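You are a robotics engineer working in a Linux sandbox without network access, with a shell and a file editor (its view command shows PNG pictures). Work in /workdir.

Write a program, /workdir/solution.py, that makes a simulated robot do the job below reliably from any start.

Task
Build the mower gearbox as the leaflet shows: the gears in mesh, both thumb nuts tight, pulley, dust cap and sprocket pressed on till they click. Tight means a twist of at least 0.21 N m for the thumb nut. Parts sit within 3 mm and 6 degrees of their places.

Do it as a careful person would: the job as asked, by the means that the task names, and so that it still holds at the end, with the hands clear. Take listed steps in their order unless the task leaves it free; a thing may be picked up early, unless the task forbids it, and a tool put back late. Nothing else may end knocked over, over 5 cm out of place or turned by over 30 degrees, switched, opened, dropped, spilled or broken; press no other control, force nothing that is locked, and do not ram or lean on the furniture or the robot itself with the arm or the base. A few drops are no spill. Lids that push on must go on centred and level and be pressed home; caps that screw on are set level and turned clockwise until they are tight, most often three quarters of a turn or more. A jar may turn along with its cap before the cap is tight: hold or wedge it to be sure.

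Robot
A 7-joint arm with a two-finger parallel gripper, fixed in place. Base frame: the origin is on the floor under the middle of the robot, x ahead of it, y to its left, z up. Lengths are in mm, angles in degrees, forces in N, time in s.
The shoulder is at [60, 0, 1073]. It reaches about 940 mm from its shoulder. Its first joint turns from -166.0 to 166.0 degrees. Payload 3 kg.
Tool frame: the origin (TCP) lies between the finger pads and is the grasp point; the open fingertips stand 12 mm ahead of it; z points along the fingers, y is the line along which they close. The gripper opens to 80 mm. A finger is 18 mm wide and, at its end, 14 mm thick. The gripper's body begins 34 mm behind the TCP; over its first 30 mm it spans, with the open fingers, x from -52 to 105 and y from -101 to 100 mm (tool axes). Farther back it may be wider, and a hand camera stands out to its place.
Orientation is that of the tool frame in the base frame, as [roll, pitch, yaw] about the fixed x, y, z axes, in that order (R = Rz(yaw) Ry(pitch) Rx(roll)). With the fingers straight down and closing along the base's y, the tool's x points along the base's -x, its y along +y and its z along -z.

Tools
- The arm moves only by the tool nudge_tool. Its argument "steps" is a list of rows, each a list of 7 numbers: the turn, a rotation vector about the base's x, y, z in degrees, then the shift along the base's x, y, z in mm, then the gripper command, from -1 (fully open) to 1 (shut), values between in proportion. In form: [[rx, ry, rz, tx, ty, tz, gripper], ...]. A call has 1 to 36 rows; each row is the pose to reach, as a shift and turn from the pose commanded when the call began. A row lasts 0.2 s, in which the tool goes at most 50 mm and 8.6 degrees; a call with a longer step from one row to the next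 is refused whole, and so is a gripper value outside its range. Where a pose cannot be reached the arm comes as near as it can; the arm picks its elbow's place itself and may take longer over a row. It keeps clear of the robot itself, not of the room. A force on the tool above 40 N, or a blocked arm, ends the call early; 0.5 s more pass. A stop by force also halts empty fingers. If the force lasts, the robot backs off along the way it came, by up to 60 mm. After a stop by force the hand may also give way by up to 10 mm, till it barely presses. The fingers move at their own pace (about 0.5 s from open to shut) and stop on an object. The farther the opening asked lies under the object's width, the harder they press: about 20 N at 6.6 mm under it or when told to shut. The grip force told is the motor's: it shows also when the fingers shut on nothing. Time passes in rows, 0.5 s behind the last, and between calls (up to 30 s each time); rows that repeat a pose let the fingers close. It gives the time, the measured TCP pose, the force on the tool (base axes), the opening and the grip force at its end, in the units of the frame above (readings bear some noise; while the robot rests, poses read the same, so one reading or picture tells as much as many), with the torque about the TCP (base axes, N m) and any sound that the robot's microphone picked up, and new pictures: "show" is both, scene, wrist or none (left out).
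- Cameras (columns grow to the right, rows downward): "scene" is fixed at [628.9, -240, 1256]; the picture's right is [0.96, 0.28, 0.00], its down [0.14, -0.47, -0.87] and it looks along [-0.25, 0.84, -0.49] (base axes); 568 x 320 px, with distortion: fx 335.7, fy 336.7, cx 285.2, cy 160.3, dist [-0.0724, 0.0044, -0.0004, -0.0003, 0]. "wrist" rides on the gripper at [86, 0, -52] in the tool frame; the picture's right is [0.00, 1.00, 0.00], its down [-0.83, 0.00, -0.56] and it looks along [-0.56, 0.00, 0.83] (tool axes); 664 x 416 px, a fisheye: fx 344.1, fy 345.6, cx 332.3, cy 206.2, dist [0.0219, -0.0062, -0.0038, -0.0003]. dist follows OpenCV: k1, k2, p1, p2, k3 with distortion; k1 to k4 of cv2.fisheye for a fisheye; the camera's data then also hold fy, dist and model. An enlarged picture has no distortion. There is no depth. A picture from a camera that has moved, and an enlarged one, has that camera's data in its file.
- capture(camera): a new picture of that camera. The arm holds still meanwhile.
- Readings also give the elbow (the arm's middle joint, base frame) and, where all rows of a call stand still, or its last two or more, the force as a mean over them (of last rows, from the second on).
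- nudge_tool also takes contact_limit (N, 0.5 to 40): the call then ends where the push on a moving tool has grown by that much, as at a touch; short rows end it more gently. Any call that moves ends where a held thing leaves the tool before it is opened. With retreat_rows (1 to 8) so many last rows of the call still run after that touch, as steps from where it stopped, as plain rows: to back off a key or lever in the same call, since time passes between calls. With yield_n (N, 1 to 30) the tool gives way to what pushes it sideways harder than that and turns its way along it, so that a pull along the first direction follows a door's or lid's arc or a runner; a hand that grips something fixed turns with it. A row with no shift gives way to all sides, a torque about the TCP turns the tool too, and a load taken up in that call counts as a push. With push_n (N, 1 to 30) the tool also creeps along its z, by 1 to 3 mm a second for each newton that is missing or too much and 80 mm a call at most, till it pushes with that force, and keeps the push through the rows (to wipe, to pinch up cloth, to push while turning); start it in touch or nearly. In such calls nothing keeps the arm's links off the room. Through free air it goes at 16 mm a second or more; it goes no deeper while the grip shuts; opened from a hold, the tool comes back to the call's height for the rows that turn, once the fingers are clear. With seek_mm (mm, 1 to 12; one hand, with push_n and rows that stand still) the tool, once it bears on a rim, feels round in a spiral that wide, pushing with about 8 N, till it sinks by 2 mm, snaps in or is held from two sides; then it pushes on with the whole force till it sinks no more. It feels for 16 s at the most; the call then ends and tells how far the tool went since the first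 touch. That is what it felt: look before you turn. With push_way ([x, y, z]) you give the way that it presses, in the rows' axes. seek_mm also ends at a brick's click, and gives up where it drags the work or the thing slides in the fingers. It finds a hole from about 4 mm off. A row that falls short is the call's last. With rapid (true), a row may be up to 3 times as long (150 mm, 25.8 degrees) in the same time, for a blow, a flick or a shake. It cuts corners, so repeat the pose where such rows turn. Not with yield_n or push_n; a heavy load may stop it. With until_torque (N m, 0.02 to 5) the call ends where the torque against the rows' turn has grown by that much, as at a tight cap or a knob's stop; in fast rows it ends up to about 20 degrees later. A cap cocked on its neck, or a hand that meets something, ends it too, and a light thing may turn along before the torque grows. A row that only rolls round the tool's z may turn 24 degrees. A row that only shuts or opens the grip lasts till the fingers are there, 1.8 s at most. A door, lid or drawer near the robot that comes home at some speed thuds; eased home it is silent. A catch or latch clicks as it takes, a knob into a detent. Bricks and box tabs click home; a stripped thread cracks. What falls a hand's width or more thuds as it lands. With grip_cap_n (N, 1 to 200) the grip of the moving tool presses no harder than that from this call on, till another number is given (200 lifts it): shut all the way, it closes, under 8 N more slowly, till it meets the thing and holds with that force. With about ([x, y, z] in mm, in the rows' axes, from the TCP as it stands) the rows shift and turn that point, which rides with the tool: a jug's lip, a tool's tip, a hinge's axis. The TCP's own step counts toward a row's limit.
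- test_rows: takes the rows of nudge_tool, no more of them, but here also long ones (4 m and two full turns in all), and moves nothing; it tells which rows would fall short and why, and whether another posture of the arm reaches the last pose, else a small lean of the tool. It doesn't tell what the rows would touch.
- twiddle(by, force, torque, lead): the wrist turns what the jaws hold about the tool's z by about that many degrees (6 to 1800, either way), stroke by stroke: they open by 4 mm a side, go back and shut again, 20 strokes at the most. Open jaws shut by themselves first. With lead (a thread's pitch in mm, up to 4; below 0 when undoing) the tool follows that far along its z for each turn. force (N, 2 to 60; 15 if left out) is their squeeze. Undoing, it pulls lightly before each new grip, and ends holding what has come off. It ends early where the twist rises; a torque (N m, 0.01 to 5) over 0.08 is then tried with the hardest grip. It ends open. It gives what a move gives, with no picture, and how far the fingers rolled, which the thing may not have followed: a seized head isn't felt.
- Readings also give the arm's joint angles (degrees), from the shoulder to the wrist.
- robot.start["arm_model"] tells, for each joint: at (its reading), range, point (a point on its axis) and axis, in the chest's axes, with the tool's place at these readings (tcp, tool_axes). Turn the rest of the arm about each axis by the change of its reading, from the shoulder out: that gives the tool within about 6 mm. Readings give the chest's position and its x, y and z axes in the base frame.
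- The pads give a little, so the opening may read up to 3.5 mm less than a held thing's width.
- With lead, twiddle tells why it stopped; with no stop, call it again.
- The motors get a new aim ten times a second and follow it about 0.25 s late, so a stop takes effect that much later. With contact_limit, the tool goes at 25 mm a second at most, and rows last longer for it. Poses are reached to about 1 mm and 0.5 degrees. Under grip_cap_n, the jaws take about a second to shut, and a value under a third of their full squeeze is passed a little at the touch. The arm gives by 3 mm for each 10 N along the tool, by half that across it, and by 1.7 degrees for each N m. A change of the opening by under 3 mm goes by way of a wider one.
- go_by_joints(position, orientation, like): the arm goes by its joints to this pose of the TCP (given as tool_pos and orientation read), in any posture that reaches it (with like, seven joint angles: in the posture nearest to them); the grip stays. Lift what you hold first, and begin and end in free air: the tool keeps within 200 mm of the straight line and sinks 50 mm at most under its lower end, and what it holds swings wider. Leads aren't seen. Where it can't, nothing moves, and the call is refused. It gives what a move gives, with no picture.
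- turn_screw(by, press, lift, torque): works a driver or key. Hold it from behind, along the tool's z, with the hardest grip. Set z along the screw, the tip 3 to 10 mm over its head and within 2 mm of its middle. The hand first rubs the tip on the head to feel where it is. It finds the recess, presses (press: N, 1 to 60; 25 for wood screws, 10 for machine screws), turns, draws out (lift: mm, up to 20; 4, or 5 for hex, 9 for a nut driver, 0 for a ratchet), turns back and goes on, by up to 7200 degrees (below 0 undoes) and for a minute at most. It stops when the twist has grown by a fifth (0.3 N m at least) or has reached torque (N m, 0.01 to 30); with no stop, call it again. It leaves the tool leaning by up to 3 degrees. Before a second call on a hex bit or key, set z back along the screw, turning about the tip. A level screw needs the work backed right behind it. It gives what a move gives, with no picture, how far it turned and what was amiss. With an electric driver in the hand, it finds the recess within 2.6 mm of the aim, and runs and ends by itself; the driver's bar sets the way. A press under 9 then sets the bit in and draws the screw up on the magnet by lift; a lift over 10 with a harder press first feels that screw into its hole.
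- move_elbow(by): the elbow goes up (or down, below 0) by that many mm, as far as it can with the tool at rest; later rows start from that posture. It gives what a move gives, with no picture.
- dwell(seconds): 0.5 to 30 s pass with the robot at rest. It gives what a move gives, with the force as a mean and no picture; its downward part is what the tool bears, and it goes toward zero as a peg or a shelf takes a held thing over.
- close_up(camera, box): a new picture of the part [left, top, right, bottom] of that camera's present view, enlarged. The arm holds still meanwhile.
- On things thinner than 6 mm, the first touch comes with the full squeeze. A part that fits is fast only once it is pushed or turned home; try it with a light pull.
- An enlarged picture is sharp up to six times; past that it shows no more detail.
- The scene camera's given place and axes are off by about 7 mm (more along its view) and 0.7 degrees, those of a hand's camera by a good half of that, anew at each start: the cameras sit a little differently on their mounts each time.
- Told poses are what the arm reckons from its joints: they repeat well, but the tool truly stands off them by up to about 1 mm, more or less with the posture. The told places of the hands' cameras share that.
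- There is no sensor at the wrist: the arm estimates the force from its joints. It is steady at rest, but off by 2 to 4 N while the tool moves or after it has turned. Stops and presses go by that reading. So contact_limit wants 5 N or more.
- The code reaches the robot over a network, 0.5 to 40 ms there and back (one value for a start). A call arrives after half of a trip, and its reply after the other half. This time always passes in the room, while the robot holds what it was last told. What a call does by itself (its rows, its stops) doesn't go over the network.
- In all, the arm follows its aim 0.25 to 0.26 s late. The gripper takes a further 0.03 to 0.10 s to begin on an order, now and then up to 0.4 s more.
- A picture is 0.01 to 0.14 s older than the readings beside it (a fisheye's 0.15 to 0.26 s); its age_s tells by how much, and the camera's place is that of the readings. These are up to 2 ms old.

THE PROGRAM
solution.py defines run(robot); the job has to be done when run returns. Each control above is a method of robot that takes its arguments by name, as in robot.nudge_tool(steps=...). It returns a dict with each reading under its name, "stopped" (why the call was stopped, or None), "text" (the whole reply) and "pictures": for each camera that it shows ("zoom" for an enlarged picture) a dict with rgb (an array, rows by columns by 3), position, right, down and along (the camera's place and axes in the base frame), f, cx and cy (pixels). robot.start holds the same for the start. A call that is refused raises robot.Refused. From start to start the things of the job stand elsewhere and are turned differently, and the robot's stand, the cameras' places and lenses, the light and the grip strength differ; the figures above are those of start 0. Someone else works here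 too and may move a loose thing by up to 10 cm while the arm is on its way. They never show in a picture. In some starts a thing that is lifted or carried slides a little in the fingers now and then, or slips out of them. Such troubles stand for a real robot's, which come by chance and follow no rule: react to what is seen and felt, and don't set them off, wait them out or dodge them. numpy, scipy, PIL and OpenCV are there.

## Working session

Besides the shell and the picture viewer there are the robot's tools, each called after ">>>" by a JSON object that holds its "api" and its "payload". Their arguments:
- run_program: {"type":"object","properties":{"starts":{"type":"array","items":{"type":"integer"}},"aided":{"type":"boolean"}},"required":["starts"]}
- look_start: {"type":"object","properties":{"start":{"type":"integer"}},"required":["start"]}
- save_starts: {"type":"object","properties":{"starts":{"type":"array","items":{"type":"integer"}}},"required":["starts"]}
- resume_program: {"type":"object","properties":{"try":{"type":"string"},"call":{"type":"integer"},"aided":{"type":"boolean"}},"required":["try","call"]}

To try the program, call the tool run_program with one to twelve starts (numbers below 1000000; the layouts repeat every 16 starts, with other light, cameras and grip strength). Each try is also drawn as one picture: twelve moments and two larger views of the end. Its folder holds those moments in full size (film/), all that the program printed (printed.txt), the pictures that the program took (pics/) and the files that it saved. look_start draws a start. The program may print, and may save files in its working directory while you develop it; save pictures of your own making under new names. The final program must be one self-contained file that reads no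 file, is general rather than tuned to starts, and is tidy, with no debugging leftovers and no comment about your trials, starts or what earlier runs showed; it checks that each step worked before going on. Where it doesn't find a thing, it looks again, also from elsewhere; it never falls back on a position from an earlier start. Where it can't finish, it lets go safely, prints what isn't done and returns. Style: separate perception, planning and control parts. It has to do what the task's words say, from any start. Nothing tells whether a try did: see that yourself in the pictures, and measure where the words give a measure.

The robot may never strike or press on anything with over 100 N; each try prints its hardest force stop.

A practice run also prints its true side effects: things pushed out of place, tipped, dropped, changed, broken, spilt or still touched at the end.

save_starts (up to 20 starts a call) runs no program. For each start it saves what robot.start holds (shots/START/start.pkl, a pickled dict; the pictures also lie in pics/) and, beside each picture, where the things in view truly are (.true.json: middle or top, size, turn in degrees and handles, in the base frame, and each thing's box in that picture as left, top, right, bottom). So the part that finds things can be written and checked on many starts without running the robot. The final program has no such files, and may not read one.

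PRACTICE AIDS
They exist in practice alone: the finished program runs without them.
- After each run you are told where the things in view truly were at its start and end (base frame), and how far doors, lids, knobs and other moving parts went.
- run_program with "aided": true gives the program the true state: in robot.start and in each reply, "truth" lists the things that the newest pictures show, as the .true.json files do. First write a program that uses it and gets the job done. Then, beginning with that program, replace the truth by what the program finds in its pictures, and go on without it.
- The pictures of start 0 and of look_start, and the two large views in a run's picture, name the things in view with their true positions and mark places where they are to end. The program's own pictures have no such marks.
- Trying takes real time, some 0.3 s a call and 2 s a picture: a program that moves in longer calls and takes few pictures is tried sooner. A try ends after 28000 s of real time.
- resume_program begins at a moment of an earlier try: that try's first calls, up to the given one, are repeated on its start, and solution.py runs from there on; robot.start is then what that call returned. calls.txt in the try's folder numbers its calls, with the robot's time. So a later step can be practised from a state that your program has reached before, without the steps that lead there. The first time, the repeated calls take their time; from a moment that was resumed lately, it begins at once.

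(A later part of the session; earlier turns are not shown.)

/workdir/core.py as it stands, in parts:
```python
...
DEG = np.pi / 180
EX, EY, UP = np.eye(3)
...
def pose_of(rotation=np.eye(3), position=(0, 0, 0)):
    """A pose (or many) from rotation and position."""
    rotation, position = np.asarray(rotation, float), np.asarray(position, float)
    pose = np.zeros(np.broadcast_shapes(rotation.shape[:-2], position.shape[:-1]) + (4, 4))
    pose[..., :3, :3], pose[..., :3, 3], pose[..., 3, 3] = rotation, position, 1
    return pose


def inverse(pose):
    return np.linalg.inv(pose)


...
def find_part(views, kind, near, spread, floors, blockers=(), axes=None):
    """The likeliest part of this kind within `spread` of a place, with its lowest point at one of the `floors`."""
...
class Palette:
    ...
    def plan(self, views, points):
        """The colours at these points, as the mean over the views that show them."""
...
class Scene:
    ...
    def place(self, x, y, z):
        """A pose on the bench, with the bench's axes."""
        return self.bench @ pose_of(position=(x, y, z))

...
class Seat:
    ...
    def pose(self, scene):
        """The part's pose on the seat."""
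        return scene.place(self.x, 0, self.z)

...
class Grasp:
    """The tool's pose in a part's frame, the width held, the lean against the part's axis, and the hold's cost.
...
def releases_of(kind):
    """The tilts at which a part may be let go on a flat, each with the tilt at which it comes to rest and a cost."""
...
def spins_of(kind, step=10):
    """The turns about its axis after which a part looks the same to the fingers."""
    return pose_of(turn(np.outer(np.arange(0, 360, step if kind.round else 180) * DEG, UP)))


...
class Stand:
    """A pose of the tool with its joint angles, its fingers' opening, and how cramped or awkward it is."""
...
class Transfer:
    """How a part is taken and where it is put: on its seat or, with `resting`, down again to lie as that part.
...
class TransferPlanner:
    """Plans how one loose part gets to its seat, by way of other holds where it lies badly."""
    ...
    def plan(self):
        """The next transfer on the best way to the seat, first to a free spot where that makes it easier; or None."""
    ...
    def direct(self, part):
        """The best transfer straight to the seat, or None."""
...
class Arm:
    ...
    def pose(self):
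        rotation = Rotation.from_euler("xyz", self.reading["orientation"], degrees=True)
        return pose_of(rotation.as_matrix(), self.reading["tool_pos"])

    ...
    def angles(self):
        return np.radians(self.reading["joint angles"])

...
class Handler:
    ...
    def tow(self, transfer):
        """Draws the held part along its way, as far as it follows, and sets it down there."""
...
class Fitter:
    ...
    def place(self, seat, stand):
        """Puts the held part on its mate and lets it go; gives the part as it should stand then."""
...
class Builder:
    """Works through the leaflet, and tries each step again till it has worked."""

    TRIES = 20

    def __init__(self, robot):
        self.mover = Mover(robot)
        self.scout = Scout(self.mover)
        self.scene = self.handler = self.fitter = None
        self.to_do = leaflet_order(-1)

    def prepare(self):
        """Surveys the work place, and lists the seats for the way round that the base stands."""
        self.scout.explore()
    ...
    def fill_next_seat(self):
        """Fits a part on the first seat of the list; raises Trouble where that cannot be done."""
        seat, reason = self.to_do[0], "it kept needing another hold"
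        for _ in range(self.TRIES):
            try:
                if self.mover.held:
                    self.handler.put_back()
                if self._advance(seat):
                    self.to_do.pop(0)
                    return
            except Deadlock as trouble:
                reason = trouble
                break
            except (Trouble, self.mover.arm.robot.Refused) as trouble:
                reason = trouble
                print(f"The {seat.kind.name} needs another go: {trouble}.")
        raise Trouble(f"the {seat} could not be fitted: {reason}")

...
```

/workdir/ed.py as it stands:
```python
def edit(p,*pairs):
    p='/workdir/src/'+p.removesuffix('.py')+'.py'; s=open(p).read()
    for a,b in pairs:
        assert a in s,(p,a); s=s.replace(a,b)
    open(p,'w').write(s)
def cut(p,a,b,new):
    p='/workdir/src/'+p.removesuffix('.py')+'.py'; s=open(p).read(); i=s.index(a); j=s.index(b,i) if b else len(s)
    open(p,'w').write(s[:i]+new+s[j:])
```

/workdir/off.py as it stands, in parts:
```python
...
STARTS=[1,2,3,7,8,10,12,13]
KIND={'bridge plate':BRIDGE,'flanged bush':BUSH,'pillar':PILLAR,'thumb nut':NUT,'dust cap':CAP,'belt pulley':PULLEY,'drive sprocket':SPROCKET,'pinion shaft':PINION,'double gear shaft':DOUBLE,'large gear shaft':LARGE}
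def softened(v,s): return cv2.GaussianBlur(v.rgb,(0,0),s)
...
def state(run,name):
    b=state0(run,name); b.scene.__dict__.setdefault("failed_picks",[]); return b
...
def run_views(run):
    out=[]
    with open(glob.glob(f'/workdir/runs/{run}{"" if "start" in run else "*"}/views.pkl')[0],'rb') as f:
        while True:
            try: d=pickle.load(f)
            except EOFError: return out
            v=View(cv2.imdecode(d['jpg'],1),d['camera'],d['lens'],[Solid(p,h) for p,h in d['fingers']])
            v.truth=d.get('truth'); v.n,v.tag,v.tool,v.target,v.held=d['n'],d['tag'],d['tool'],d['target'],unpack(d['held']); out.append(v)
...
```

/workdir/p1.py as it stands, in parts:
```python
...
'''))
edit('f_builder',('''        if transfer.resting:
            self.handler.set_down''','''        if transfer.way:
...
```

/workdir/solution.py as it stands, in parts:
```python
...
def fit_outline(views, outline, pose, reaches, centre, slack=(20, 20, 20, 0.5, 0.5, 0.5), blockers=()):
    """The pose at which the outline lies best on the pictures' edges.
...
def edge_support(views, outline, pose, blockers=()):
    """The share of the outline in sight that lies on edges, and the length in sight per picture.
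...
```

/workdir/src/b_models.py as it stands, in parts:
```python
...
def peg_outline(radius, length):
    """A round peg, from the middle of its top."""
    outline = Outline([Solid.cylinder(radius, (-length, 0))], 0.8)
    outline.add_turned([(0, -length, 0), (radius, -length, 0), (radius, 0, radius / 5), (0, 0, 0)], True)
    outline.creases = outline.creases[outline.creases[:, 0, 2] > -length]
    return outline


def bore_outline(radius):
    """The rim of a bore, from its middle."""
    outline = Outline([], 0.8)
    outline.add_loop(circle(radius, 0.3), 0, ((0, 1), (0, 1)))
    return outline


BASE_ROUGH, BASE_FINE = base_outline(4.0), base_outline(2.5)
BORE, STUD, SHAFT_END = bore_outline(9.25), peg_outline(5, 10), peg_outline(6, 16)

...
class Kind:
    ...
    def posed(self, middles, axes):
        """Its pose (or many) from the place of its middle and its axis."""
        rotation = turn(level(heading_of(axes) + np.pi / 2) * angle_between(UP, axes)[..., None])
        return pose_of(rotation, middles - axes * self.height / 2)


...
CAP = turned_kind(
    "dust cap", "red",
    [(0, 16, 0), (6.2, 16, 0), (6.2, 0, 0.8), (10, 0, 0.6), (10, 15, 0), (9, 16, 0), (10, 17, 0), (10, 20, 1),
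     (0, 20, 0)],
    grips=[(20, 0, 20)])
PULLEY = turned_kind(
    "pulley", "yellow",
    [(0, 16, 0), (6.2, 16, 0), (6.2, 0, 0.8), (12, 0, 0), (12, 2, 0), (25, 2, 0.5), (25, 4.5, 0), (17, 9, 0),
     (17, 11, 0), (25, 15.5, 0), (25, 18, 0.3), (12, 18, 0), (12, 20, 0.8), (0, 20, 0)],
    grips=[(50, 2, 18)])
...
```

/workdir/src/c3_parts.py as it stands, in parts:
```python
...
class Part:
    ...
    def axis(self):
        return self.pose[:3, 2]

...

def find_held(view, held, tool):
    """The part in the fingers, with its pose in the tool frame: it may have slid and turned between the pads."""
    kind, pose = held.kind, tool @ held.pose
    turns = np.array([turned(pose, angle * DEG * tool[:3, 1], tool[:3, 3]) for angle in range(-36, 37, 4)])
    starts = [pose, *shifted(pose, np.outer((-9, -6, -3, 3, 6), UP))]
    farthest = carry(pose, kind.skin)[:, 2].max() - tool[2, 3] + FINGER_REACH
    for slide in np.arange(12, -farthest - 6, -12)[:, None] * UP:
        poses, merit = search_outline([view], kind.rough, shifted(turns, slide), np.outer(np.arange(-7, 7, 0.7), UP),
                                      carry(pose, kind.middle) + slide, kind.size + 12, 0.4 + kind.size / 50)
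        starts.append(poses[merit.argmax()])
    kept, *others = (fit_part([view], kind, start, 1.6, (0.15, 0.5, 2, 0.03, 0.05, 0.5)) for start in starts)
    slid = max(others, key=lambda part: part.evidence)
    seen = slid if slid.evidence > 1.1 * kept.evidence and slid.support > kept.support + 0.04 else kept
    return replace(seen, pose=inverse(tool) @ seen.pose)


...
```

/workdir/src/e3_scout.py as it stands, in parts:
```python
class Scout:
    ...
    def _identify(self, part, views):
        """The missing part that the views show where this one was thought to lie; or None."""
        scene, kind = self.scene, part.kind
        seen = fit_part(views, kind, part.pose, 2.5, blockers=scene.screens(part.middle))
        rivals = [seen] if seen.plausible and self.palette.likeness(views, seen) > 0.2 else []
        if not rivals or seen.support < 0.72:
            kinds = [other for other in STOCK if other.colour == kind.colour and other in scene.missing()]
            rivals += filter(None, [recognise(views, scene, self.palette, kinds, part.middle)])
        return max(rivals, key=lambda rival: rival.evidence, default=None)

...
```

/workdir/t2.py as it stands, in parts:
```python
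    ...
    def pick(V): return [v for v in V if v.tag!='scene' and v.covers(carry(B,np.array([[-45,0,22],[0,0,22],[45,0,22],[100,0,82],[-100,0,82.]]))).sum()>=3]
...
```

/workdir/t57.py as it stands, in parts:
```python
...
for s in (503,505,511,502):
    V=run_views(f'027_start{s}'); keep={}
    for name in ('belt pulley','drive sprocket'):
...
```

```bash
cd /workdir; python3 - <<'EOF'
from ed import *
edit('src/b_models.py',("BORE, STUD, SHAFT_END = bore_outline(9.25), peg_outline(5, 10), peg_outline(6, 16)","BORE, HUB_BORE, STUD, SHAFT_END = bore_outline(9.25), bore_outline(7), peg_outline(5, 10), peg_outline(6, 16)"))
edit('src/c3_parts.py',("def find_held(view, held, tool):",'''def right_way_up(views, part):
    """A pulley or cap looks much the same on its head: the bore at its foot tells which way up it lies."""
    if part.kind not in (PULLEY, CAP) or abs(part.axis[2]) < 0.8:
        return part
    upward = part.axis * np.sign(part.axis[2])
    face = part.kind.posed(part.middle + upward * part.kind.height, upward)
    rim = fit_outline(views, HUB_BORE, face, (1.2, 0.9), np.zeros(3), (0.4, 0.4, 0.4, 1e-4, 1e-4, 1e-4))
    support, length = edge_support(views, HUB_BORE, rim)
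    if length < 20 or 0.2 < support < 0.45:
        return part
    return replace(part, pose=part.kind.posed(part.middle, upward if support <= 0.2 else -upward))


def find_held(view, held, tool):'''))
edit('src/e3_scout.py',("        return max(rivals, key=lambda rival: rival.evidence, default=None)","        return right_way_up(views, max(rivals, key=lambda rival: rival.evidence)) if rivals else None"))
EOF
cat mk.sh build.py; sed -n 40,70p src/d3_grasps.py; sed -n 150,386p src/d3_grasps.py; ls runs/027_start503; head -30 solution.py
```

```text
#!/bin/bash
# mk.sh devfile [run state] ; STOP env
cd /workdir; python3 build.py $1
R=None; if [ -n "$2" ]; then f=$(ls /workdir/runs/$2*/state_$3.pkl); R="'$f'"; python3 -c "import pickle;print('call',pickle.load(open('$f','rb'))[0])"; fi
echo "RESUME=$R; STOP=${STOP:-99}; ORDER=${ORDER:-None}" >> solution.py; python3 -c "import solution"
import glob,sys
src=''.join(open(f).read() for f in sorted(glob.glob('/workdir/src/*.py')))
import re
src=re.sub(r'\n{4,}','\n\n\n',src).rstrip()+'\n'
open('/workdir/core.py','w').write(src)
if len(sys.argv)>1:
    open('/workdir/solution.py','w').write(src+(open('/workdir/devlib.py').read()+open(sys.argv[1]).read() if sys.argv[1]!='final' else ''))
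    return grasps


def pinches_of(kind, lying):
    """The holds from any side, square or not, in which the pads meet opposite spots of a part that lies so."""
    weight, grasps = carry(lying, kind.weight_z * UP), []
    for heading, lean, aside, depth in itertools.product(
            range(0, 360, 15), range(-30, 31, 15), (-4, 0, 4), (-2, 2, 6, 10, 14)):
        rotation = tool_rotation(heading * DEG, lean * DEG)
        pose = pose_of(rotation, weight - rotation @ (aside, 0, depth))
        points = carry(inverse(pose) @ lying, kind.skin)
        x, y, z = points.T
        padded, near = (abs(x) < 8.5) & (z > -5) & (z < FINGER_REACH - 1), (abs(x) < 12) & (z < FINGER_REACH + 3)
        if padded.sum() < 4 or z.min() < -30:
            continue
        width, middle = np.ptp(y[padded]), (y[padded].min() + y[padded].max()) / 2
        one, other = (points[padded & (side * (y - middle) > width / 2 - 0.7)].mean(0) for side in (-1, 1))
        skew, bulge = angle_between(other - one, EY), np.ptp(y[near]) - width
        if 10 < width < FULL_OPENING - 12 and skew < 25 * DEG and bulge < 3:
            cost = 3 + 4 * skew + bulge / 2 + abs(aside) / 8 + abs(lean) / 30 + abs(depth - 3) / 8
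            grasps.append(Grasp(inverse(lying) @ pose @ pose_of(position=middle * EY), 2 * np.ceil(width / 2), 0.0, cost,
                                settling=width - 10))
    return grasps


@lru_cache
def towing_grasps_of(kind):
    """The holds across a plate, out to a skew one on its round end, in which the hand may lean and roll."""
    (length, width, thickness), grasps = 2 * kind.solids[0].half, []
    places = [(aside, 0) for aside in (0, 32, 64)] + [(length / 2 - 14, skew) for skew in range(-30, 31, 15)]
    body = hand_points(0)[hand_points(0)[:, 2] < -30]
    return [(chosen[k], Stand(poses[chosen[k]], angles[k], opening, total[k]))
            for k in np.argsort(total) if np.isfinite(total[k])]


@dataclass
class Transfer:
    """How a part is taken and where it is put: on its seat or, with `resting`, down again to lie as that part.

    A part that is towed is drawn through the tool poses of `way`.
    """

    grasp: Grasp
    pick: Stand
    place: Stand
    resting: Part = None
    way: list = ()

    @property
    def cost(self):
        return self.pick.cost + self.place.cost


class TransferPlanner:
    """Plans how one loose part gets to its seat, by way of other holds where it lies badly."""

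    def __init__(self, kinematics, scene, part, seat):
        self.kinematics, self.scene, self.part, self.seat = kinematics, scene, part, seat
        self.terrain = Terrain(scene, without=part)
        self.seatings = {}

    def plan(self):
        """The next transfer on the best way to the seat, first to a free spot where that makes it easier; or None."""
        if not self.part.kind.round:
            return self.direct(self.part) or self.towing()
        transfer, hardship = self.onward(self.part)
        if hardship > 0:
            for carrying in self._staged(self.part, lambda rest: rest >= self.part.tilt - 20 * DEG, 50, 6):
                if self.onward(carrying.resting)[1] < max(hardship - 2.5, 0.01):
                    return carrying
        return transfer or self.freeing()

    def onward(self, part):
        """The best transfer that seats the part or turns it up, or None; and how much harder than usual it is."""
        direct = self.direct(part)
        if direct and direct.cost < 7:
            return direct, 0
        turning = self.turning(part)
        if turning:
            return turning, turning.place.cost - 5.5
        return direct, direct.cost - 7 if direct else np.inf

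    def turning(self, part):
        """The best transfer that sets the part down again nearer to upright, and lets it go on from there; or None."""
        transfers = self._staged(part, lambda rest: rest < part.tilt - 20 * DEG, 0)
        return next((one for one in transfers if self.direct(one.resting) or self.turning(one.resting)), None)

    def clearing(self):
        """The best transfer that takes the part well away from where it lies; or None."""
        return next(iter(self._staged(self.part, lambda rest: True, 140)), None)

    def freeing(self):
        """The best transfer that pinches the part out of a corner and lays it where it can go on from; or None."""
        part, kind, picks = self.part, self.part.kind, []
        axis = turn(part.tilt * EY) @ UP
        lying = pose_of(turn(part.tilt * EY), UP * kind.depth(axis) - axis * kind.height / 2)
        frame = pose_of(turn(heading_of(part.axis) * UP), part.middle - UP * kind.depth(axis)) @ lying
        pinches = pinches_of(kind, lying)
        for width in {grasp.width for grasp in pinches}:
            grasps = [grasp for grasp in pinches if grasp.width == width]
            poses = frame @ np.array([grasp.pose for grasp in grasps])
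            costs = [grasp.cost for grasp in grasps] + self._discouragement(poses)
            stands = find_stands(self.kinematics, self.terrain, poses, costs, np.arange(len(poses)), width + 7)
            picks += [(grasps[index], stand) for index, stand in stands]
        rest = min(releases_of(kind), key=lambda release: abs(release[0] - part.tilt))[1]
        transfers = [transfer for grasp, pick in sorted(picks, key=lambda pair: pair[1].cost)[:2]
                     for transfer in self._set_downs(part, grasp, pick, lying, rest, 40)]
        return next((transfer for transfer in transfers if self.onward(transfer.resting)[0]), None)

    def towing(self):
        """The best transfer that draws a plate to where it can be taken by its middle; or None."""
        kind, grasps = self.part.kind, towing_grasps_of(self.part.kind)
        poses = (self.part.pose @ spins_of(kind)[:, None] @ np.array([grasp.pose for grasp in grasps])).reshape(-1, 4, 4)
        costs = np.tile([grasp.cost for grasp in grasps], 2) + self._discouragement(poses)
        picks = find_stands(self.kinematics, self.terrain, poses, costs, np.arange(len(poses)), grasps[0].width + 14)
        ends = np.array([index // len(grasps) for index, _ in picks])
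        tows = [self._tow(grasps[picks[k][0] % len(grasps)], picks[k][1], swerve * DEG, draw)
                for end in (0, 1) for k in np.flatnonzero(ends == end)[:20:5]
                for swerve, draw in itertools.product(range(-45, 46, 15), range(0, 201, 40))]
        onward = [(tow, self.direct(tow.resting)) for tow in sorted(filter(None, tows), key=lambda tow: tow.cost)[:80]]
        return min((pair for pair in onward if pair[1]), key=lambda pair: pair[0].cost + pair[1].cost, default=[None])[0]

    def _tow(self, grasp, pick, swerve, draw):
        """The transfer that swings a plate about its free end and then draws it lengthwise; None where it snags.

        The free end may trail over the low fixtures.
        """
        kind, plate, floor = self.part.kind, pick.pose @ inverse(grasp.pose), self.scene.bench[2, 3]
        tail, heading = carry(plate, -kind.radius * EX), heading_of(plate[:3, 0]) + swerve
        moves = [turned(np.eye(4), share * swerve * UP, tail) for share in np.linspace(0, 1, 7)]
        moves = np.array(moves + [shifted(moves[-1], step * level(heading)) for step in range(10, draw + 1, 10)])
        way = shifted(moves @ pick.pose, LIFT * approach_of(pick.pose))
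        underside = plan_grid((-112, 112), (-14, 14), 7).reshape(-1, 3)
        swept = carry(moves[1:] @ plate, underside)
        swept[..., 2] = np.maximum(swept[..., 2] + LIFT * ramp(underside[:, 0], -kind.radius, kind.radius),
                                   floor + LOW_FIXTURES)
        ground = swept[-1, :, 2] - self.terrain.headroom(swept[-1], 1)
        if (self.terrain.headroom(swept, 0).min() < -2 or ground.max() > floor + LOW_FIXTURES
                or carry(self.terrain.to_bench, swept[-1])[:, 1].min() < TABLE_EDGE_Y
                or not self.terrain.room(way, hand_points(pick.opening), 1).all()):
            return None
        resting = Part(kind, pose_of(turn(heading * UP), (*(moves[-1] @ plate)[:2, 3], ground.max())))
        body = np.vstack([hand_points(pick.opening), carry(inverse(grasp.pose), kind.skin)])
        place = shifted(way[-1], -self.terrain.headroom(carry(way[-1], body), 0).min() * UP)
        angles, awkward = postures(self.kinematics, self.terrain, place[None], pick.angles)
        cost = awkward[0] + abs(swerve) + draw / 100 + (ground.max() - np.median(ground)) / 8
        return Transfer(grasp, pick, Stand(place, angles[0], pick.opening, cost), resting, list(way)) if cost < 99 else None

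    def direct(self, part):
        """The best transfer straight to the seat, or None."""
        grasps = [grasp for grasp in grasps_of(part.kind) if abs(grasp.lean) <= 60 * DEG * (part.kind in SHAFTS)]
        costs = [(grasp.lean != 0) + abs(grasp.lean) / DEG / 15 + (0 if grasp.lean else self._seating_cost(grasp))
                 for grasp in grasps]
        for grasp, pick in self._picks(part, grasps, costs)[:20]:
            if self.seating(grasp):
                pick.cost -= 0 if grasp.lean else self._seating_cost(grasp)
                return Transfer(grasp, pick, self.seating(grasp)[0])
        return None

    def seating(self, grasp):
        """The stands, best first, in which this grasp holds the part on its seat."""
        if grasp not in self.seatings:
            poses = self.seat @ spins_of(self.part.kind, 5) @ grasp.pose
            found = find_stands(self.kinematics, self.terrain, poses, np.zeros(len(poses)), np.arange(len(poses)),
                                grasp.width + 8)
            self.seatings[grasp] = [stand for _, stand in found]
        return self.seatings[grasp]

    def reach_down(self, height, width):
        """The best stand with the fingers straight down, this far apart, at a height over the seat; or None."""
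        stands = self.seating(Grasp(pose_of(tool_rotation(0.0), height * UP), width, 0.0, 0.0))
        return stands[0] if stands else None

    def _seating_cost(self, grasp):
        return min((stand.cost for stand in self.seating(grasp)), default=99)

    def _picks(self, part, grasps, costs):
        """The ways to take the part in these grasps, best first, as (grasp, stand)."""
        kind, found = part.kind, []
        frames = [kind.posed(part.middle, way * part.axis) for way in (1, -1)[:1 + kind.ends_alike]]
        frames = (np.array(frames if kind.round else [part.pose])[:, None] @ spins_of(kind)).reshape(-1, 4, 4)
        floor = carry(part.pose, kind.skin)[:, 2].min()
        for width, (play, dearer) in itertools.product({grasp.width for grasp in grasps}, ((14, 0), (6, 1.2))):
            some = [k for k, grasp in enumerate(grasps) if grasp.width == width]
            poses = (frames @ np.array([grasps[k].pose for k in some])[:, None]).reshape(-1, 4, 4)
            priors = np.repeat([costs[k] + grasps[k].cost + dearer for k in some], len(frames))
            leans = np.array([round(grasps[k].lean / DEG) for k in some])
            groups = np.add.outer(leans * len(frames), np.arange(len(frames))).ravel()
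            heights = hand_height(poses, width + play) - floor
            able = np.flatnonzero((heights > Terrain.GAP) & (poses[:, 2, 2] < 0))
            able = able[np.unique([best_in_groups(priors[able] - gain * np.minimum(heights[able], most), groups[able])
                                   for gain, most in ((0, 0), (1, 2.4), (0.5, 7), (0.5, 16), (0.5, 40))])]
            stands = find_stands(self.kinematics, self.terrain, poses[able], priors[able], groups[able], width + play)
            found += [(grasps[some[able[index] // len(frames)]], stand) for index, stand in stands]
        for _, stand in found:
            stand.cost += self._discouragement(stand.pose)
        return sorted(found, key=lambda pair: pair[1].cost)

    def _discouragement(self, poses):
        """What it costs that a pose of the tool (or each of many) is like those in which picks have failed."""
        misses = poses[..., None, :3, :] - np.reshape(self.scene.failed_picks, (-1, 4, 4))[:, :3]
        return 3 * (np.abs(misses) < (0.3, 0.3, 0.3, 12)).all((-2, -1)).sum(-1)

    def _staged(self, part, wanted, least, headings=2):
        """Transfers, best first, to free spots at `least` this far off, where the part rests at a `wanted` tilt.

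        Each hold is offered with up to so many `headings` of the part as it comes to lie.
        """
        kind, options = part.kind, {}
        grasps = grasps_of(kind)
        poses = np.array([grasp.pose for grasp in grasps])
        for (tilt, rest, cost), side in itertools.product(releases_of(kind), (1, -1)):
            if wanted(rest):
                axis = turn(side * tilt * EY) @ UP
                lying = pose_of(turn(side * tilt * EY), UP * kind.depth(axis) - axis * kind.height / 2)
                heights, steepness = hand_height(lying @ poses, 60), -(lying @ poses)[:, 2, 2]
                costs = cost + 2 * ramp(-heights, -6, -2) + 2 * (1 - steepness)
                for k in np.flatnonzero((heights > 2) & (steepness > 0.4)):
                    if costs[k] < options.get(grasps[k], [np.inf])[0]:
                        options[grasps[k]] = costs[k], lying, side * rest
        transfers, tried = [], []
        for grasp, pick in self._picks(part, list(options), [option[0] for option in options.values()]):
            if (grasp.lean, grasp.width) not in tried and len(tried) < 5:
                tried.append((grasp.lean, grasp.width))
                transfers += self._set_downs(part, grasp, pick, *options[grasp][1:], least)[:headings]
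        return sorted(transfers, key=lambda transfer: transfer.cost)[:3 * headings]

    def _set_downs(self, part, grasp, pick, lying, rest, least):
        """Transfers, one for each heading and best first, that let the part go as `lying` at `least` this far away.

        The poorer the hold, the more a long way counts against it.
        """
        kind, weakness = part.kind, max(1.5 * (grasp.cost - 2), 0.1)
        spots, costs = free_spots(self.terrain, self.kinematics, part, rest)
        ways = np.linalg.norm((spots - part.middle)[:, :2], axis=1)
        costs = np.where(ways >= least, costs + weakness * ways / 40, np.inf)
        best = np.argsort(costs)[:min(14, np.isfinite(costs).sum())]
        spins = spins_of(kind, 15)
        frames = (pose_of(position=spots[best])[:, None] @ spins).reshape(-1, 4, 4)
        found = find_stands(self.kinematics, self.terrain, frames @ lying @ grasp.pose,
                            np.repeat(costs[best], len(spins)), np.arange(len(frames)), grasp.width + 14)
        for _, stand in found:
            stand.cost += weakness * abs(stand.angles - pick.angles).max()
        axis = turn(rest * EY) @ UP
        resting = kind.posed(UP * kind.depth(axis), axis)
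        transfers = [Transfer(grasp, pick, stand, Part(kind, frames[index] @ resting)) for index, stand in found]
        sectors = np.array([index % len(spins) // 4 for index, _ in found])
        return [transfers[k] for k in best_in_groups(np.array([transfer.cost for transfer in transfers]), sectors)]


def free_spots(terrain, kinematics, part, tilt):
    """Places on the board or the table where a part can rest at this tilt, and how cramped, far or risky each is."""
    grid = np.vstack([plan_grid((-480, 480), (-170, 80), 30).reshape(-1, 3), carry(terrain.to_bench, part.middle)])
    grid[:, 2] = 0
    on_board = BOARD.distance(grid) < 1
    grid[:, 2] = np.where(on_board, 0, TABLE_Z)
    spots = carry(inverse(terrain.to_bench), grid)

    def unevenness(reach):
        disc = np.vstack([circle(r, 8) for r in np.linspace(1, reach, 8)])
        return terrain.headroom(spots[:, None] + np.c_[disc, np.zeros(len(disc))], 1)

    flat = (abs(unevenness(part.kind.size + 12)) < 1).all(1) & (grid[:, 1] > TABLE_EDGE_Y + 80)
    costs = (6 * np.clip(-unevenness(110), 0, 30).mean(1) / 30 + 2 * (abs(unevenness(60)) > 1).mean(1)
             + abs(np.linalg.norm((spots - kinematics.shoulder)[:, :2], axis=1) - 530) / 150)
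    if tilt:
        costs += 3 * ramp(-grid[:, 1], 100, 170) + ~on_board
    return spots[flat], costs[flat]
calls.txt
film
film.png
log.txt
pics
printed.txt
solution.py
state_done1.pkl
state_done10.pkl
state_done11.pkl
state_done12.pkl
state_done13.pkl
state_done14.pkl
state_done15.pkl
state_done16.pkl
state_done17.pkl
state_done2.pkl
state_done3.pkl
state_done4.pkl
state_done5.pkl
state_done6.pkl
state_done7.pkl
state_done8.pkl
state_done9.pkl
state_explored.pkl
state_failed14.pkl
views.pkl
"""Builds the mower gearbox of the leaflet.

The file has five parts: geometry, the models of the parts, perception, planning
and control. Lengths are in mm, forces in N and angles in radians unless a name
or a call of the robot says degrees. A pose is a 4 x 4 matrix.
"""
import itertools
from dataclasses import dataclass, field, replace
from functools import lru_cache

import cv2
import numpy as np
from scipy import ndimage, optimize, spatial
from scipy.spatial.transform import Rotation

cv2.setNumThreads(1)

# =============================================================================
# Geometry
# =============================================================================

DEG = np.pi / 180
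EX, EY, UP = np.eye(3)


def unit(v):
    v = np.asarray(v, float)
    return v / np.maximum(np.linalg.norm(v, axis=-1, keepdims=True), 1e-12)

Traceback (most recent call last):
  File "<stdin>", line 2, in <module>
  File "/workdir/ed.py", line 2, in edit
    p='/workdir/src/'+p.removesuffix('.py')+'.py'; s=open(p).read()
                                                     ~~~~^^^
FileNotFoundError: [Errno 2] No such file or directory: '/workdir/src/src/b_models.py'
```

```bash
cd /workdir; python3 - <<'EOF'
from ed import *
edit('b_models',("BORE, STUD, SHAFT_END = bore_outline(9.25), peg_outline(5, 10), peg_outline(6, 16)","BORE, HUB_BORE, STUD, SHAFT_END = bore_outline(9.25), bore_outline(7), peg_outline(5, 10), peg_outline(6, 16)"))
edit('c3_parts',("def find_held(view, held, tool):",'''def right_way_up(views, part):
    """A pulley or cap looks much the same on its head: the bore at its foot tells which way up it lies."""
    if part.kind not in (PULLEY, CAP) or abs(part.axis[2]) < 0.8:
        return part
    upward = part.axis * np.sign(part.axis[2])
    face = part.kind.posed(part.middle + upward * part.kind.height, upward)
    rim = fit_outline(views, HUB_BORE, face, (1.2, 0.9), np.zeros(3), (0.4, 0.4, 0.4, 1e-4, 1e-4, 1e-4))
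    support, length = edge_support(views, HUB_BORE, rim)
    if length < 20 or 0.2 < support < 0.45:
        return part
    return replace(part, pose=part.kind.posed(part.middle, upward if support <= 0.2 else -upward))


def find_held(view, held, tool):'''))
edit('e3_scout',("        return max(rivals, key=lambda rival: rival.evidence, default=None)","        return right_way_up(views, max(rivals, key=lambda rival: rival.evidence)) if rivals else None"))
edit('d3_grasps',
('''            grasps.append(Grasp(inverse(lying) @ pose @ pose_of(position=middle * EY), 2 * np.ceil(width / 2), 0.0, cost,
                                settling=width - 10))''','''            centred = inverse(lying) @ pose @ pose_of(position=middle * EY)
            grasps.append(Grasp(centred, 2 * np.ceil(width / 2), 0.0, cost, settling=width - 10))'''),
('''        poses = (self.part.pose @ spins_of(kind)[:, None] @ np.array([grasp.pose for grasp in grasps])).reshape(-1, 4, 4)
''','''        frames = self.part.pose @ spins_of(kind)
        poses = (frames[:, None] @ np.array([grasp.pose for grasp in grasps])).reshape(-1, 4, 4)
'''),
('''        onward = [(tow, self.direct(tow.resting)) for tow in sorted(filter(None, tows), key=lambda tow: tow.cost)[:80]]
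        return min((pair for pair in onward if pair[1]), key=lambda pair: pair[0].cost + pair[1].cost, default=[None])[0]
''','''        onward = [(tow, self.direct(tow.resting)) for tow in sorted(filter(None, tows), key=lambda tow: tow.cost)[:80]]
        ranked = sorted((pair for pair in onward if pair[1]), key=lambda pair: pair[0].cost + pair[1].cost)
        return ranked[0][0] if ranked else None
'''),
('''        return Transfer(grasp, pick, Stand(place, angles[0], pick.opening, cost), resting, list(way)) if cost < 99 else None
''','''        if cost >= 99:
            return None
        return Transfer(grasp, pick, Stand(place, angles[0], pick.opening, cost), resting, list(way))
'''))
edit('f_builder',
("    TRIES = 20\n","    TRIES = 20\n    SAME_TROUBLES = 6\n"),
('''        seat, reason = self.to_do[0], "it kept needing another hold"
        for _ in range(self.TRIES):
''','''        seat, reason, troubles = self.to_do[0], "it kept needing another hold", []
        for _ in range(self.TRIES):
'''),
('''                reason = trouble
                print(f"The {seat.kind.name} needs another go: {trouble}.")
''','''                reason = trouble
                troubles.append(str(trouble))
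                if troubles.count(str(trouble)) == self.SAME_TROUBLES:
                    break
                print(f"The {seat.kind.name} needs another go: {trouble}.")
'''))
EOF
python3 build.py; awk 'length>120{print FILENAME": "FNR": "$0}' src/*.py
cat > t59.py <<'EOF'
from off import *
import sys
s=int(sys.argv[1])
V=run_views(f'027_start{s}')
for name in ('belt pulley','dust cap'):
    got=[]
    for v in V:
        t=[t for t in (v.truth or []) if t['name']==name]
        if t and 'locate' in v.tag and np.linalg.norm(v.target-t[0]['centre'])<10: got.append((v,t[0]))
    got=got[:4]+got[4:][-2:]
    for i in range(0,len(got)-1,2):
        v,t=got[i]; views=[v,got[i+1][0]]; kind=KIND[name]
        part=find_part(views,kind,np.array(t['centre']),8,np.array([t['centre'][2]-10+k for k in (-1,0,1)]),(),None if 20<t['tilt']<160 else np.array([UP,-UP]))
        if part is None: print(s,name,'none'); continue
        up=part.axis*np.sign(part.axis[2]); face=kind.posed(part.middle+up*kind.height,up)
        rim = fit_outline(views, HUB_BORE, face, (1.2, 0.9), np.zeros(3), (0.4, 0.4, 0.4, 1e-4, 1e-4, 1e-4))
        print(s,name,'true',t['tilt'],'seen',round(part.tilt/DEG),round(part.support,2),'bore',np.round(edge_support(views,HUB_BORE,rim),2),'->',round(right_way_up(views,part).tilt/DEG))
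EOF
cat > t60.py <<'EOF'
from off import *
b=state('027_start503','done14'); S=b.scene
seat=b.to_do[0]; print(seat)
part=[p for p in S.loose if p.kind is PULLEY][0]
part.pose=PULLEY.posed(part.middle,-UP)
for k in range(4):
    t0=time.time(); tr=TransferPlanner(b.mover.kinematics,S,part,seat.pose(S)).plan()
    if tr is None: print('no plan',time.time()-t0); break
    print(round(time.time()-t0,1),'lean',tr.grasp.lean/DEG,'w',tr.grasp.width,'cost',tr.cost,'pick z',tr.pick.pose[:3,2],'place z',tr.place.pose[:3,2],tr.resting and (tr.resting.tilt/DEG,tr.resting.middle))
    if not tr.resting: break
    part.pose=tr.resting.pose
print([(round(a/DEG),round(r/DEG),c) for a,r,c in releases_of(PULLEY)])
EOF
nproc; for s in 500 502 503 505 507 508 511; do OMP_NUM_THREADS=1 timeout 200 python3 t59.py $s > v/t59_$s.txt 2>&1 & done; OMP_NUM_THREADS=1 timeout 200 python3 t60.py; wait; cat v/t59_*.txt
```

```text
2
pulley at -45 mm along the base, 82 mm over the board
37.4 lean 150.0 w 50 cost 17.891470281435605 pick z [ 0.43  0.25 -0.87] place z [-0.43 -0.75 -0.5 ] (np.float64(89.99999999999999), array([508.16, 326.71, 779.57]))
8.1 lean 65.0 w 50 cost 6.181439843769188 pick z [ 0.21  0.37 -0.91] place z [-0.54 -0.54 -0.64] (np.float64(0.0), array([486.93, 347.9 , 764.57]))
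5.0 lean 0.0 w 50 cost 0.8171368418304773 pick z [ 0.  0. -1.] place z [ 0.  0. -1.] None
[(0, 0, np.float64(0.0)), (5, 0, np.float64(0.8333333333333334)), (10, 0, np.float64(1.6666666666666667)), (15, 0, np.float64(2.5)), (75, 90, np.float64(15.0)), (80, 90, np.float64(14.166666666666666)), (85, 90, np.float64(13.333333333333334)), (90, 90, np.float64(12.5)), (95, 90, np.float64(33.333333333333336)), (100, 90, np.float64(34.166666666666664)), (165, 180, np.float64(19.5)), (170, 180, np.float64(18.666666666666668)), (175, 180, np.float64(17.833333333333332)), (180, 180, np.float64(17.0))]
500 belt pulley true 0 seen 0 0.79 bore [ 0.03 43.2 ] -> 0
500 dust cap true 0 seen 0 0.79 bore [ 0.1 43.2] -> 0
500 dust cap true 0 seen 0 0.8 bore [ 0.11 43.2 ] -> 0
502 belt pulley true 0 seen 0 0.83 bore [ 0.04 43.2 ] -> 0
502 dust cap true 0 seen 0 0.78 bore [ 0.15 43.2 ] -> 0
502 dust cap true 0 seen 0 0.83 bore [ 0.17 43.2 ] -> 0
503 belt pulley true 0 seen 1 0.74 bore [ 0.05 43.2 ] -> 1
503 belt pulley true 90 seen 88 0.41 bore [0. 0.] -> 88
503 belt pulley true 180 seen 0 0.81 bore [ 0.71 43.2 ] -> 180
503 dust cap true 0 seen 0 0.83 bore [ 0.2 43.2] -> 0
505 belt pulley true 0 seen 0 0.79 bore [ 0.02 43.2 ] -> 0
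505 belt pulley true 90 seen 87 0.31 bore [ 0.15 19.73] -> 87
505 belt pulley true 180 seen 0 0.8 bore [ 0.69 43.2 ] -> 180
505 dust cap true 0 seen 0 0.82 bore [ 0.11 43.2 ] -> 0
507 belt pulley true 0 seen 0 0.83 bore [ 0.06 43.2 ] -> 0
507 dust cap true 0 seen 0 0.83 bore [ 0.2 43.2] -> 0
508 belt pulley true 19 seen 19 0.81 bore [ 0.01 43.2 ] -> 19
508 dust cap true 180 seen 180 0.81 bore [ 0.76 43.2 ] -> 180
508 dust cap true 90 seen 89 0.8 bore [0. 0.] -> 89
508 dust cap true 0 seen 0 0.84 bore [ 0.05 43.2 ] -> 0
511 belt pulley true 172 seen 8 0.76 bore [ 0.72 43.2 ] -> 172
511 belt pulley true 180 seen 0 0.84 bore [ 0.77 43.2 ] -> 180
511 belt pulley true 180 seen 0 0.74 bore [ 0.67 43.2 ] -> 180
511 dust cap true 0 seen 0 0.8 bore [ 0.15 43.2 ] -> 0
511 dust cap true 88 seen 88 0.76 bore [ 0.16 19.73] -> 88
511 dust cap true 0 seen 0 0.81 bore [ 0.16 43.2 ] -> 0
```

```bash
cd /workdir; python3 - <<'EOF'
from ed import *
s=open('src/c3_parts.py').read()
a=s.index('def right_way_up'); b=s.index('def find_held')
s=s[:a]+'''def right_way_up(views, part, expected):
    """The pulley, whose two ends are alike but for the bore at its foot, with its axis the right way round.

    Where neither end faces up, it is taken to point as `expected`.
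    """
    upward = np.copysign(1, part.axis[2]) * part.axis
    face = part.kind.posed(part.middle + upward * part.kind.height, upward)
    rim = fit_outline(views, HUB_BORE, face, (1.2, 0.9), np.zeros(3), (0.4, 0.4, 0.4, 1e-4, 1e-4, 1e-4))
    support, length = edge_support(views, HUB_BORE, rim)
    if upward[2] > 0.7 and length > 20:
        expected = -upward if support > 0.4 else upward
    return replace(part, pose=part.kind.posed(part.middle, np.copysign(1, upward @ expected) * upward))


'''+s[b:]
open('src/c3_parts.py','w').write(s)
edit('e3_scout',("        return right_way_up(views, max(rivals, key=lambda rival: rival.evidence)) if rivals else None",
"""        seen = max(rivals, key=lambda rival: rival.evidence, default=None)
        return right_way_up(views, seen, part.axis) if seen and seen.kind is PULLEY else seen"""))
EOF
python3 build.py
for d in runs/026_start* runs/027_start* runs/025_start*; do echo "$d $(grep -c 'is built' $d/printed.txt) $(grep 'needs another' $d/printed.txt | sed 's/^[0-9. ]*//' | uniq -c | sort -rn | head -1)"; done; cat src/e2_mover.py src/d2_paths.py; ls runs/027_start509; tail -30 runs/027_start509/log.txt
```

```text
runs/026_start400 1       4 The bush needs another go: the part slipped out of the fingers.
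runs/026_start401 1 
runs/026_start402 1       1 The thumb nut needs another go: the part slipped out of the fingers.
runs/026_start403 1       1 The thumb nut needs another go: the part slipped out of the fingers.
runs/026_start404 1 
runs/026_start405 1       1 The double gear shaft needs another go: the part is no longer where it was.
runs/026_start406 1 
runs/026_start407 0      19 The bridge plate needs another go: there is no way to take the part.
runs/026_start408 1 
runs/026_start409 1       1 The double gear shaft needs another go: the part is no longer where it was.
runs/026_start410 1 
runs/026_start411 1       1 The bush needs another go: the part is no longer where it was.
runs/027_start500 0       1 The bush needs another go: the part slipped out of the fingers.
runs/027_start501 0       1 The pinion shaft needs another go: the part slipped out of the fingers.
runs/027_start502 0       6 The bush needs another go: the part slipped out of the fingers.
runs/027_start503 0      17 The pulley needs another go: the part does not go on.
runs/027_start504 0       5 The pinion shaft needs another go: the arm found no way.
runs/027_start505 0      18 The pulley needs another go: the part does not go on.
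runs/027_start506 0       1 The large gear shaft needs another go: the part slipped out of the fingers.
runs/027_start507 0       1 The pinion shaft needs another go: the arm found no way.
runs/027_start508 0       1 The thumb nut needs another go: the part slipped out of the fingers.
runs/027_start509 0      19 The pinion shaft needs another go: the arm found no way.
runs/027_start510 0      19 The bridge plate needs another go: there is no way to take the part.
runs/027_start511 0       8 The pulley needs another go: the part does not go on.
runs/025_start305 0 
runs/025_start306 0       2 The bush needs another go: the part is not home.
runs/025_start307 0 
runs/025_start308 0 
runs/025_start309 0       3 The bush needs another go: the part is no longer where it was.
runs/025_start310 0       1 The bush needs another go: the part is no longer where it was.
runs/025_start312 0       1 The thumb nut needs another go: the part slipped out of the fingers.
runs/025_start313 0 
runs/025_start314 0 
runs/025_start316 0 
runs/025_start317 0 
runs/025_start319 0       8 The pillar needs another go: there is no way to take the part.


class Trouble(Exception):
    """A step did not work."""


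class Deadlock(Trouble):
    """A step cannot work, however often it is tried."""


class Mover:
    """Takes the hand safely from place to place, and takes pictures with it."""

    def __init__(self, robot):
        self.arm = Arm(robot)
        self.kinematics = Kinematics(robot.start)
        picture = robot.start["pictures"]["wrist"]
        self.focal, self.centre = picture["f"], np.array([picture["cx"], picture["cy"]])
        self.size = np.array(picture["rgb"].shape[1::-1])
        self.mount = np.eye(4)
        self.held = None        # the part in the fingers, with its pose in the tool frame

    @property
    def hand(self):
        return hand_points(round(self.arm.width))

    @property
    def body(self):
        """Points on the hand and on the part that it holds."""
        return np.vstack([self.hand, carry(self.held.pose, self.held.kind.skin)]) if self.held else self.hand

    @property
    def has_lost_hold(self):
        return bool(self.held) and self.arm.width < 6

    def travel(self, terrain, goal, angles):
        """Goes to a pose over the things on the table, low and slowly with a part; False where there is no way."""
        arm = self.arm
        if not self.held and self._is_hop(terrain, goal, angles):
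            return arm.move(goal)
        if self.held:
            path = plan_carry(self.kinematics, terrain, arm.aim, arm.angles, goal, angles, self.body)
            if path and arm.move(*path, stride=18) and np.abs(angles - arm.angles).max() < 35 * DEG:
                return True
        for lowest in (60, 200) if self.held else (120, 60, 250):
            route = plan_route(self.kinematics, terrain, arm.aim, arm.angles, goal, angles, self.body, lowest)
            if route is None or self.has_lost_hold:
                continue
            rise, arrival, arrival_angles = route
            if (np.allclose(rise, arm.aim, atol=0.01) or arm.move(rise)) and arm.swing_to(arrival, arrival_angles):
                return np.allclose(arrival, goal, atol=0.01) or arm.move(goal)
        return False

    def _is_hop(self, terrain, goal, angles):
        """Whether the goal is near enough, and the way free enough, to go in a straight line."""
        start = self.arm.aim
        if np.abs(angles - self.arm.angles).max() > 25 * DEG or not np.allclose(start[:3, :3], goal[:3, :3], atol=0.05):
            return False
        line = shifted(start, np.linspace(0, 1, 12)[:, None] * (goal[:3, 3] - start[:3, 3]))
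        return bool((terrain.headroom(carry(line, self.body), 3) > 10).all())

    def snap(self, target, radius):
        """A view from where the hand stands, enlarged to show `radius` round the target."""
        self.arm.settle()
        ray = carry(inverse(self.arm.pose @ CAMERA_POSE), target)
        middle = self.focal * angle_between(ray, UP) * unit(ray[:2]) + self.centre
        half = int(np.clip(self.focal * np.arctan(radius / np.linalg.norm(ray)), 40, self.size[1] / 2))
        middle = np.clip(np.round(middle), half, self.size - half)
        picture = self.arm.picture("wrist", [*(middle - half), *(middle + half)])
        view = View.of(picture, [solid.moved(self.arm.pose) for solid in finger_solids(self.arm.width)])
        view.camera = view.camera @ self.mount
        return view

    def look(self, terrain, target, heading, slant, distance, radius, unlike=None):
        """A view of the target from about the wanted side, or None where the arm cannot get one."""
        for pose, angles in plan_looks(self.kinematics, terrain, target, heading, slant, distance, self.body, unlike):
            if self.travel(terrain, pose, angles):
                return self.snap(target, radius)
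        return None


class Terrain:
    """How high things stand over each spot of the table, also with them grown sideways by some margins."""

    PITCH = 1.5
    AREA = ((-720, 720), (-600, 480))
    MARGINS = (0.7, 2.2, 4.5, 9.0, 18.0, 36.0, 66.0)
    GAP = 0.7

    def __init__(self, scene, without=None):
        self.to_bench = inverse(scene.bench)
        self.corner = np.array(self.AREA)[:, 0]
        grid = plan_grid(*self.AREA, self.PITCH, 1000)
        heights = np.full(grid.shape[:2], TABLE_Z, np.float32)
        for solid in scene.obstacles(without):
            solid = solid.moved(self.to_bench)
            reach = (np.abs(solid.pose[:3, :3]) @ solid.half)[:2] + self.PITCH
            (left, top), (right, bottom) = (self._cells(solid.pose[:2, 3] + side * reach) for side in (-1, 1))
            window = np.s_[top:bottom + 1, left:right + 1]
            enter, leave = solid.crossing(grid[window], -UP)
            heights[window] = np.maximum(heights[window], np.where(enter < leave, 1000 - enter, TABLE_Z))
        self.maps, grown = [], 0
        for margin in self.MARGINS:
            cells = int(np.ceil(margin / self.PITCH)) - grown
            heights = cv2.dilate(heights, cv2.getStructuringElement(cv2.MORPH_ELLIPSE, (2 * cells + 1,) * 2))
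            self.maps.append(heights)
            grown += cells

    def _cells(self, points):
        limit = np.ptp(self.AREA, axis=1) / self.PITCH
        return np.clip((points[..., :2] - self.corner) / self.PITCH + 0.5, 0, limit).astype(np.int32)

    def headroom(self, points, level):
        """How far points lie over what stands within the margin of that level."""
        points = points @ self.to_bench[:3, :3].T + self.to_bench[:3, 3]
        cells = self._cells(points)
        return points[..., 2] - self.maps[level][cells[..., 1], cells[..., 0]]

    def room(self, poses, points, levels=5):
        """For each pose of a body: how many of the margins its points keep, 0 where they touch."""
        kept, left = np.zeros(len(poses), int), np.arange(len(poses))
        for level in range(levels):
            chunks = np.array_split(left, len(left) * len(points) // 200000 + 1)
            left = np.concatenate([chunk[(self.headroom(carry(poses[chunk], points), level) > self.GAP).all(-1)]
                                   for chunk in chunks])
            kept[left] += 1
        return kept


@lru_cache
def hand_points(opening, coarse=False):
    """Points on the hand and its fingers, in the tool frame."""
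    body = [Solid(solid.pose, solid.half + 1.5, solid.round).skin(200 if coarse else 8) for solid in HAND_BODY]
    fingers = np.vstack([solid.skin(5) for solid in finger_solids(opening)])
    tips = fingers[fingers[:, 2] > FINGER_REACH - 1]
    return np.vstack(body + ([tips] + [solid.skin(200) for solid in finger_solids(opening)] if coarse else [fingers]))


def postures(kinematics, terrain, poses, seed=None):
    """Joint angles for each pose, and how awkward they are: infinite where the arm cannot stand so."""
    angles, reached = kinematics.solve(poses, seed)
    joints = kinematics.forward(angles)[1]
    links = np.stack([joints[:, 5], carry(poses, -WRIST_BACK * UP), 0.7 * joints[:, 5] + 0.3 * joints[:, 3]], 1)
    clear = (terrain.headroom(links, -1) > 68).all(1)
    spare = np.minimum(angles - kinematics.low, kinematics.high - angles).min(1)
    awkward = 2 * ramp(-spare, -15 * DEG, 0) + 2 * ramp(-angles[:, 3], -55 * DEG, -36 * DEG)
    return angles, np.where(reached & clear, awkward + abs(angles[:, [4, 6]]) @ (0.6, 0.1), np.inf)


def plan_route(kinematics, terrain, start, angles, goal, goal_angles, body, lowest):
    """The lowest safe swing of the joints from over one pose to over another: both its ends, and the last angles."""
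    floor, seeds = -terrain.to_bench[2, 3], np.array([angles, goal_angles])
    stretched = seeds[:, 3] < 1.2
    inward = [-unit((pose[:3, 3] - kinematics.shoulder) * (1, 1, 0)) for pose in (start, goal)]
    for height, drawn_in in itertools.product(range(lowest, 400, 45), (0, 60, 140)):
        ends = np.array([shifted(pose, UP * max(0, floor + height - pose[2, 3]) + way * drawn_in * is_far)
                         for pose, way, is_far in zip((start, goal), inward, stretched)])
        solved, reached = kinematics.solve(ends, seeds)
        sweep = kinematics.forward(np.linspace(*solved, 4 + int(np.abs(solved[1] - solved[0]).max() / 0.06)))[0]
        leads = np.array([shifted(pose, share * (end[:3, 3] - pose[:3, 3]))
                          for pose, end in zip((start, goal), ends) for share in (0.25, 0.5, 0.75)])
        if (reached.all() and (terrain.headroom(carry(sweep, body[::2]), 4) > 22).all()
                and terrain.room(leads, body, 1).all()):
            return ends[0], ends[1], solved[1]
    return None


def plan_carry(kinematics, terrain, start, angles, goal, goal_angles, body):
    """Poses on the straight way to a goal, just over what stands between; None where the arm cannot follow them."""
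    count = 3 + int(max(np.linalg.norm((goal - start)[:3, 3]) / 20, np.abs(goal_angles - angles).max() / 0.12))
    seeds = np.linspace(angles, goal_angles, count)
    poses = kinematics.forward(seeds)[0]
    poses[0], poses[-1], poses[:, :3, 3] = start, goal, np.linspace(start[:3, 3], goal[:3, 3], count)
    poses[1:-1, 2, 3] = min(start[2, 3], goal[2, 3])
    needed = ndimage.maximum_filter1d(poses[:, 2, 3] + 22 - terrain.headroom(carry(poses, body), 3).min(1), 3)
    needed[[0, -1]] = np.maximum(needed[[0, -1]], poses[[0, -1], 2, 3])
    poses[:, 2, 3] = np.minimum(np.maximum.accumulate(needed), np.maximum.accumulate(needed[::-1])[::-1])
    low = poses[:, 2, 3].max() < max(start[2, 3], goal[2, 3]) + 130
    if low and np.isfinite(postures(kinematics, terrain, poses, seeds)[1]).all():
        return [*poses, goal]
    return None


def plan_looks(kinematics, terrain, target, heading, slant, distance, body, unlike=None):
    """Poses (with joint angles) from which the camera sees a target, the nearest to the wanted view first."""
    turns, tips = (grid.ravel() * DEG for grid in np.meshgrid(np.arange(-180, 180, 20), (-20, -10, 0, 10, 20)))
    headings, slants = heading + turns, slant + tips
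    eyes = target + distance * (level(headings) * np.sin(slants)[:, None] + UP * np.cos(slants)[:, None])
    rotations = tool_rotation(headings, CAMERA_SLANT - VIEW_RISE - slants)
    poses = pose_of(rotations, eyes - rotations @ CAMERA_PLACE)
    angles, awkward = postures(kinematics, terrain, poses)
    cost = (abs(turns) + 3 * abs(tips)) / DEG / 30 + awkward
    cost[(terrain.headroom(carry(poses, body[::2]), 4) < 25).any(1)] = np.inf
    if unlike is not None:
        cost += 10 * (angle_between(eyes - target, unlike - target) < 25 * DEG)
    return [(poses[k], angles[k]) for k in np.argsort(cost)[:4] if np.isfinite(cost[k])]
calls.txt
film
film.png
log.txt
pics
printed.txt
solution.py
state_done1.pkl
state_done2.pkl
state_done3.pkl
state_explored.pkl
state_failed3.pkl
views.pkl
TROUBLE the arm found no way
#319 899s go_by_  p=[-35.  105.2 146.5] F=[ 0.6  2.5 -1.3] w=0.0 
#322 903s go_by_  p=[-25.2 105.  146.3] F=[-0.8  2.4  0.6] w=0.0 
locate pinion shaft [-30. 110.  10.] 0.62 117 2
transfer -125 12 [10.  0. 59.] 26.1 9.3 101  [210. -20.  15.]
TROUBLE the arm found no way
#325 937s go_by_  p=[-34.7 105.7 146.6] F=[-0.6  2.8 -0.4] w=0.0 
#328 940s go_by_  p=[-25.4 105.6 147. ] F=[-1.   3.  -0.7] w=0.0 
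locate pinion shaft [-30. 110.  10.] 0.62 117 2
transfer 125 12 [-10.   0.  59.] 26.4 9.6 101  [210.  40.  15.]
TROUBLE the arm found no way
#331 974s go_by_  p=[-35.  105.4 146.4] F=[-0.5  0.2  0. ] w=0.0 
#334 978s go_by_  p=[-24.6 105.7 146.4] F=[-2.7  1.1 -0.3] w=0.0 
locate pinion shaft [-30. 110.  10.] 0.61 117 2
transfer -125 12 [10.  0. 59.] 28.6 9.2 101  [210. -20.  15.]
TROUBLE the arm found no way
#337 1012s go_by_  p=[-35.  105.4 146.4] F=[ 0.2  1.5 -1.1] w=0.0 
#340 1016s go_by_  p=[-24.6 105.5 146.4] F=[-0.1  1.6  0.2] w=0.0 
locate pinion shaft [-30. 110.  10.] 0.61 117 2
transfer 125 12 [-10.   0.  59.] 28.9 9.5 101  [210.  40.  15.]
TROUBLE the arm found no way
#343 1050s go_by_  p=[-34.9 105.2 146.1] F=[ 0.4  2.1 -0.2] w=0.0 
#346 1054s go_by_  p=[-25.2 105.4 146.3] F=[-1.1  2.3  1. ] w=0.0 
locate pinion shaft [-30. 110.  10.] 0.62 117 2
transfer -125 12 [10.  0. 59.] 29.1 9.3 101  [210. -20.  15.]
TROUBLE the arm found no way
TROUBLE the pinion shaft at -45 mm along the base, 14 mm over the board could not be fitted: the arm found no way
FAILED the pinion shaft at -45 mm along the base, 14 mm over the board could not be fitted: the arm found no way
== state failed3 after call 348
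#349 1080s nudge_4  p=[-25.7 105.3 246.7] F=[-1.8  1.6  1.1] w=0.0 
```

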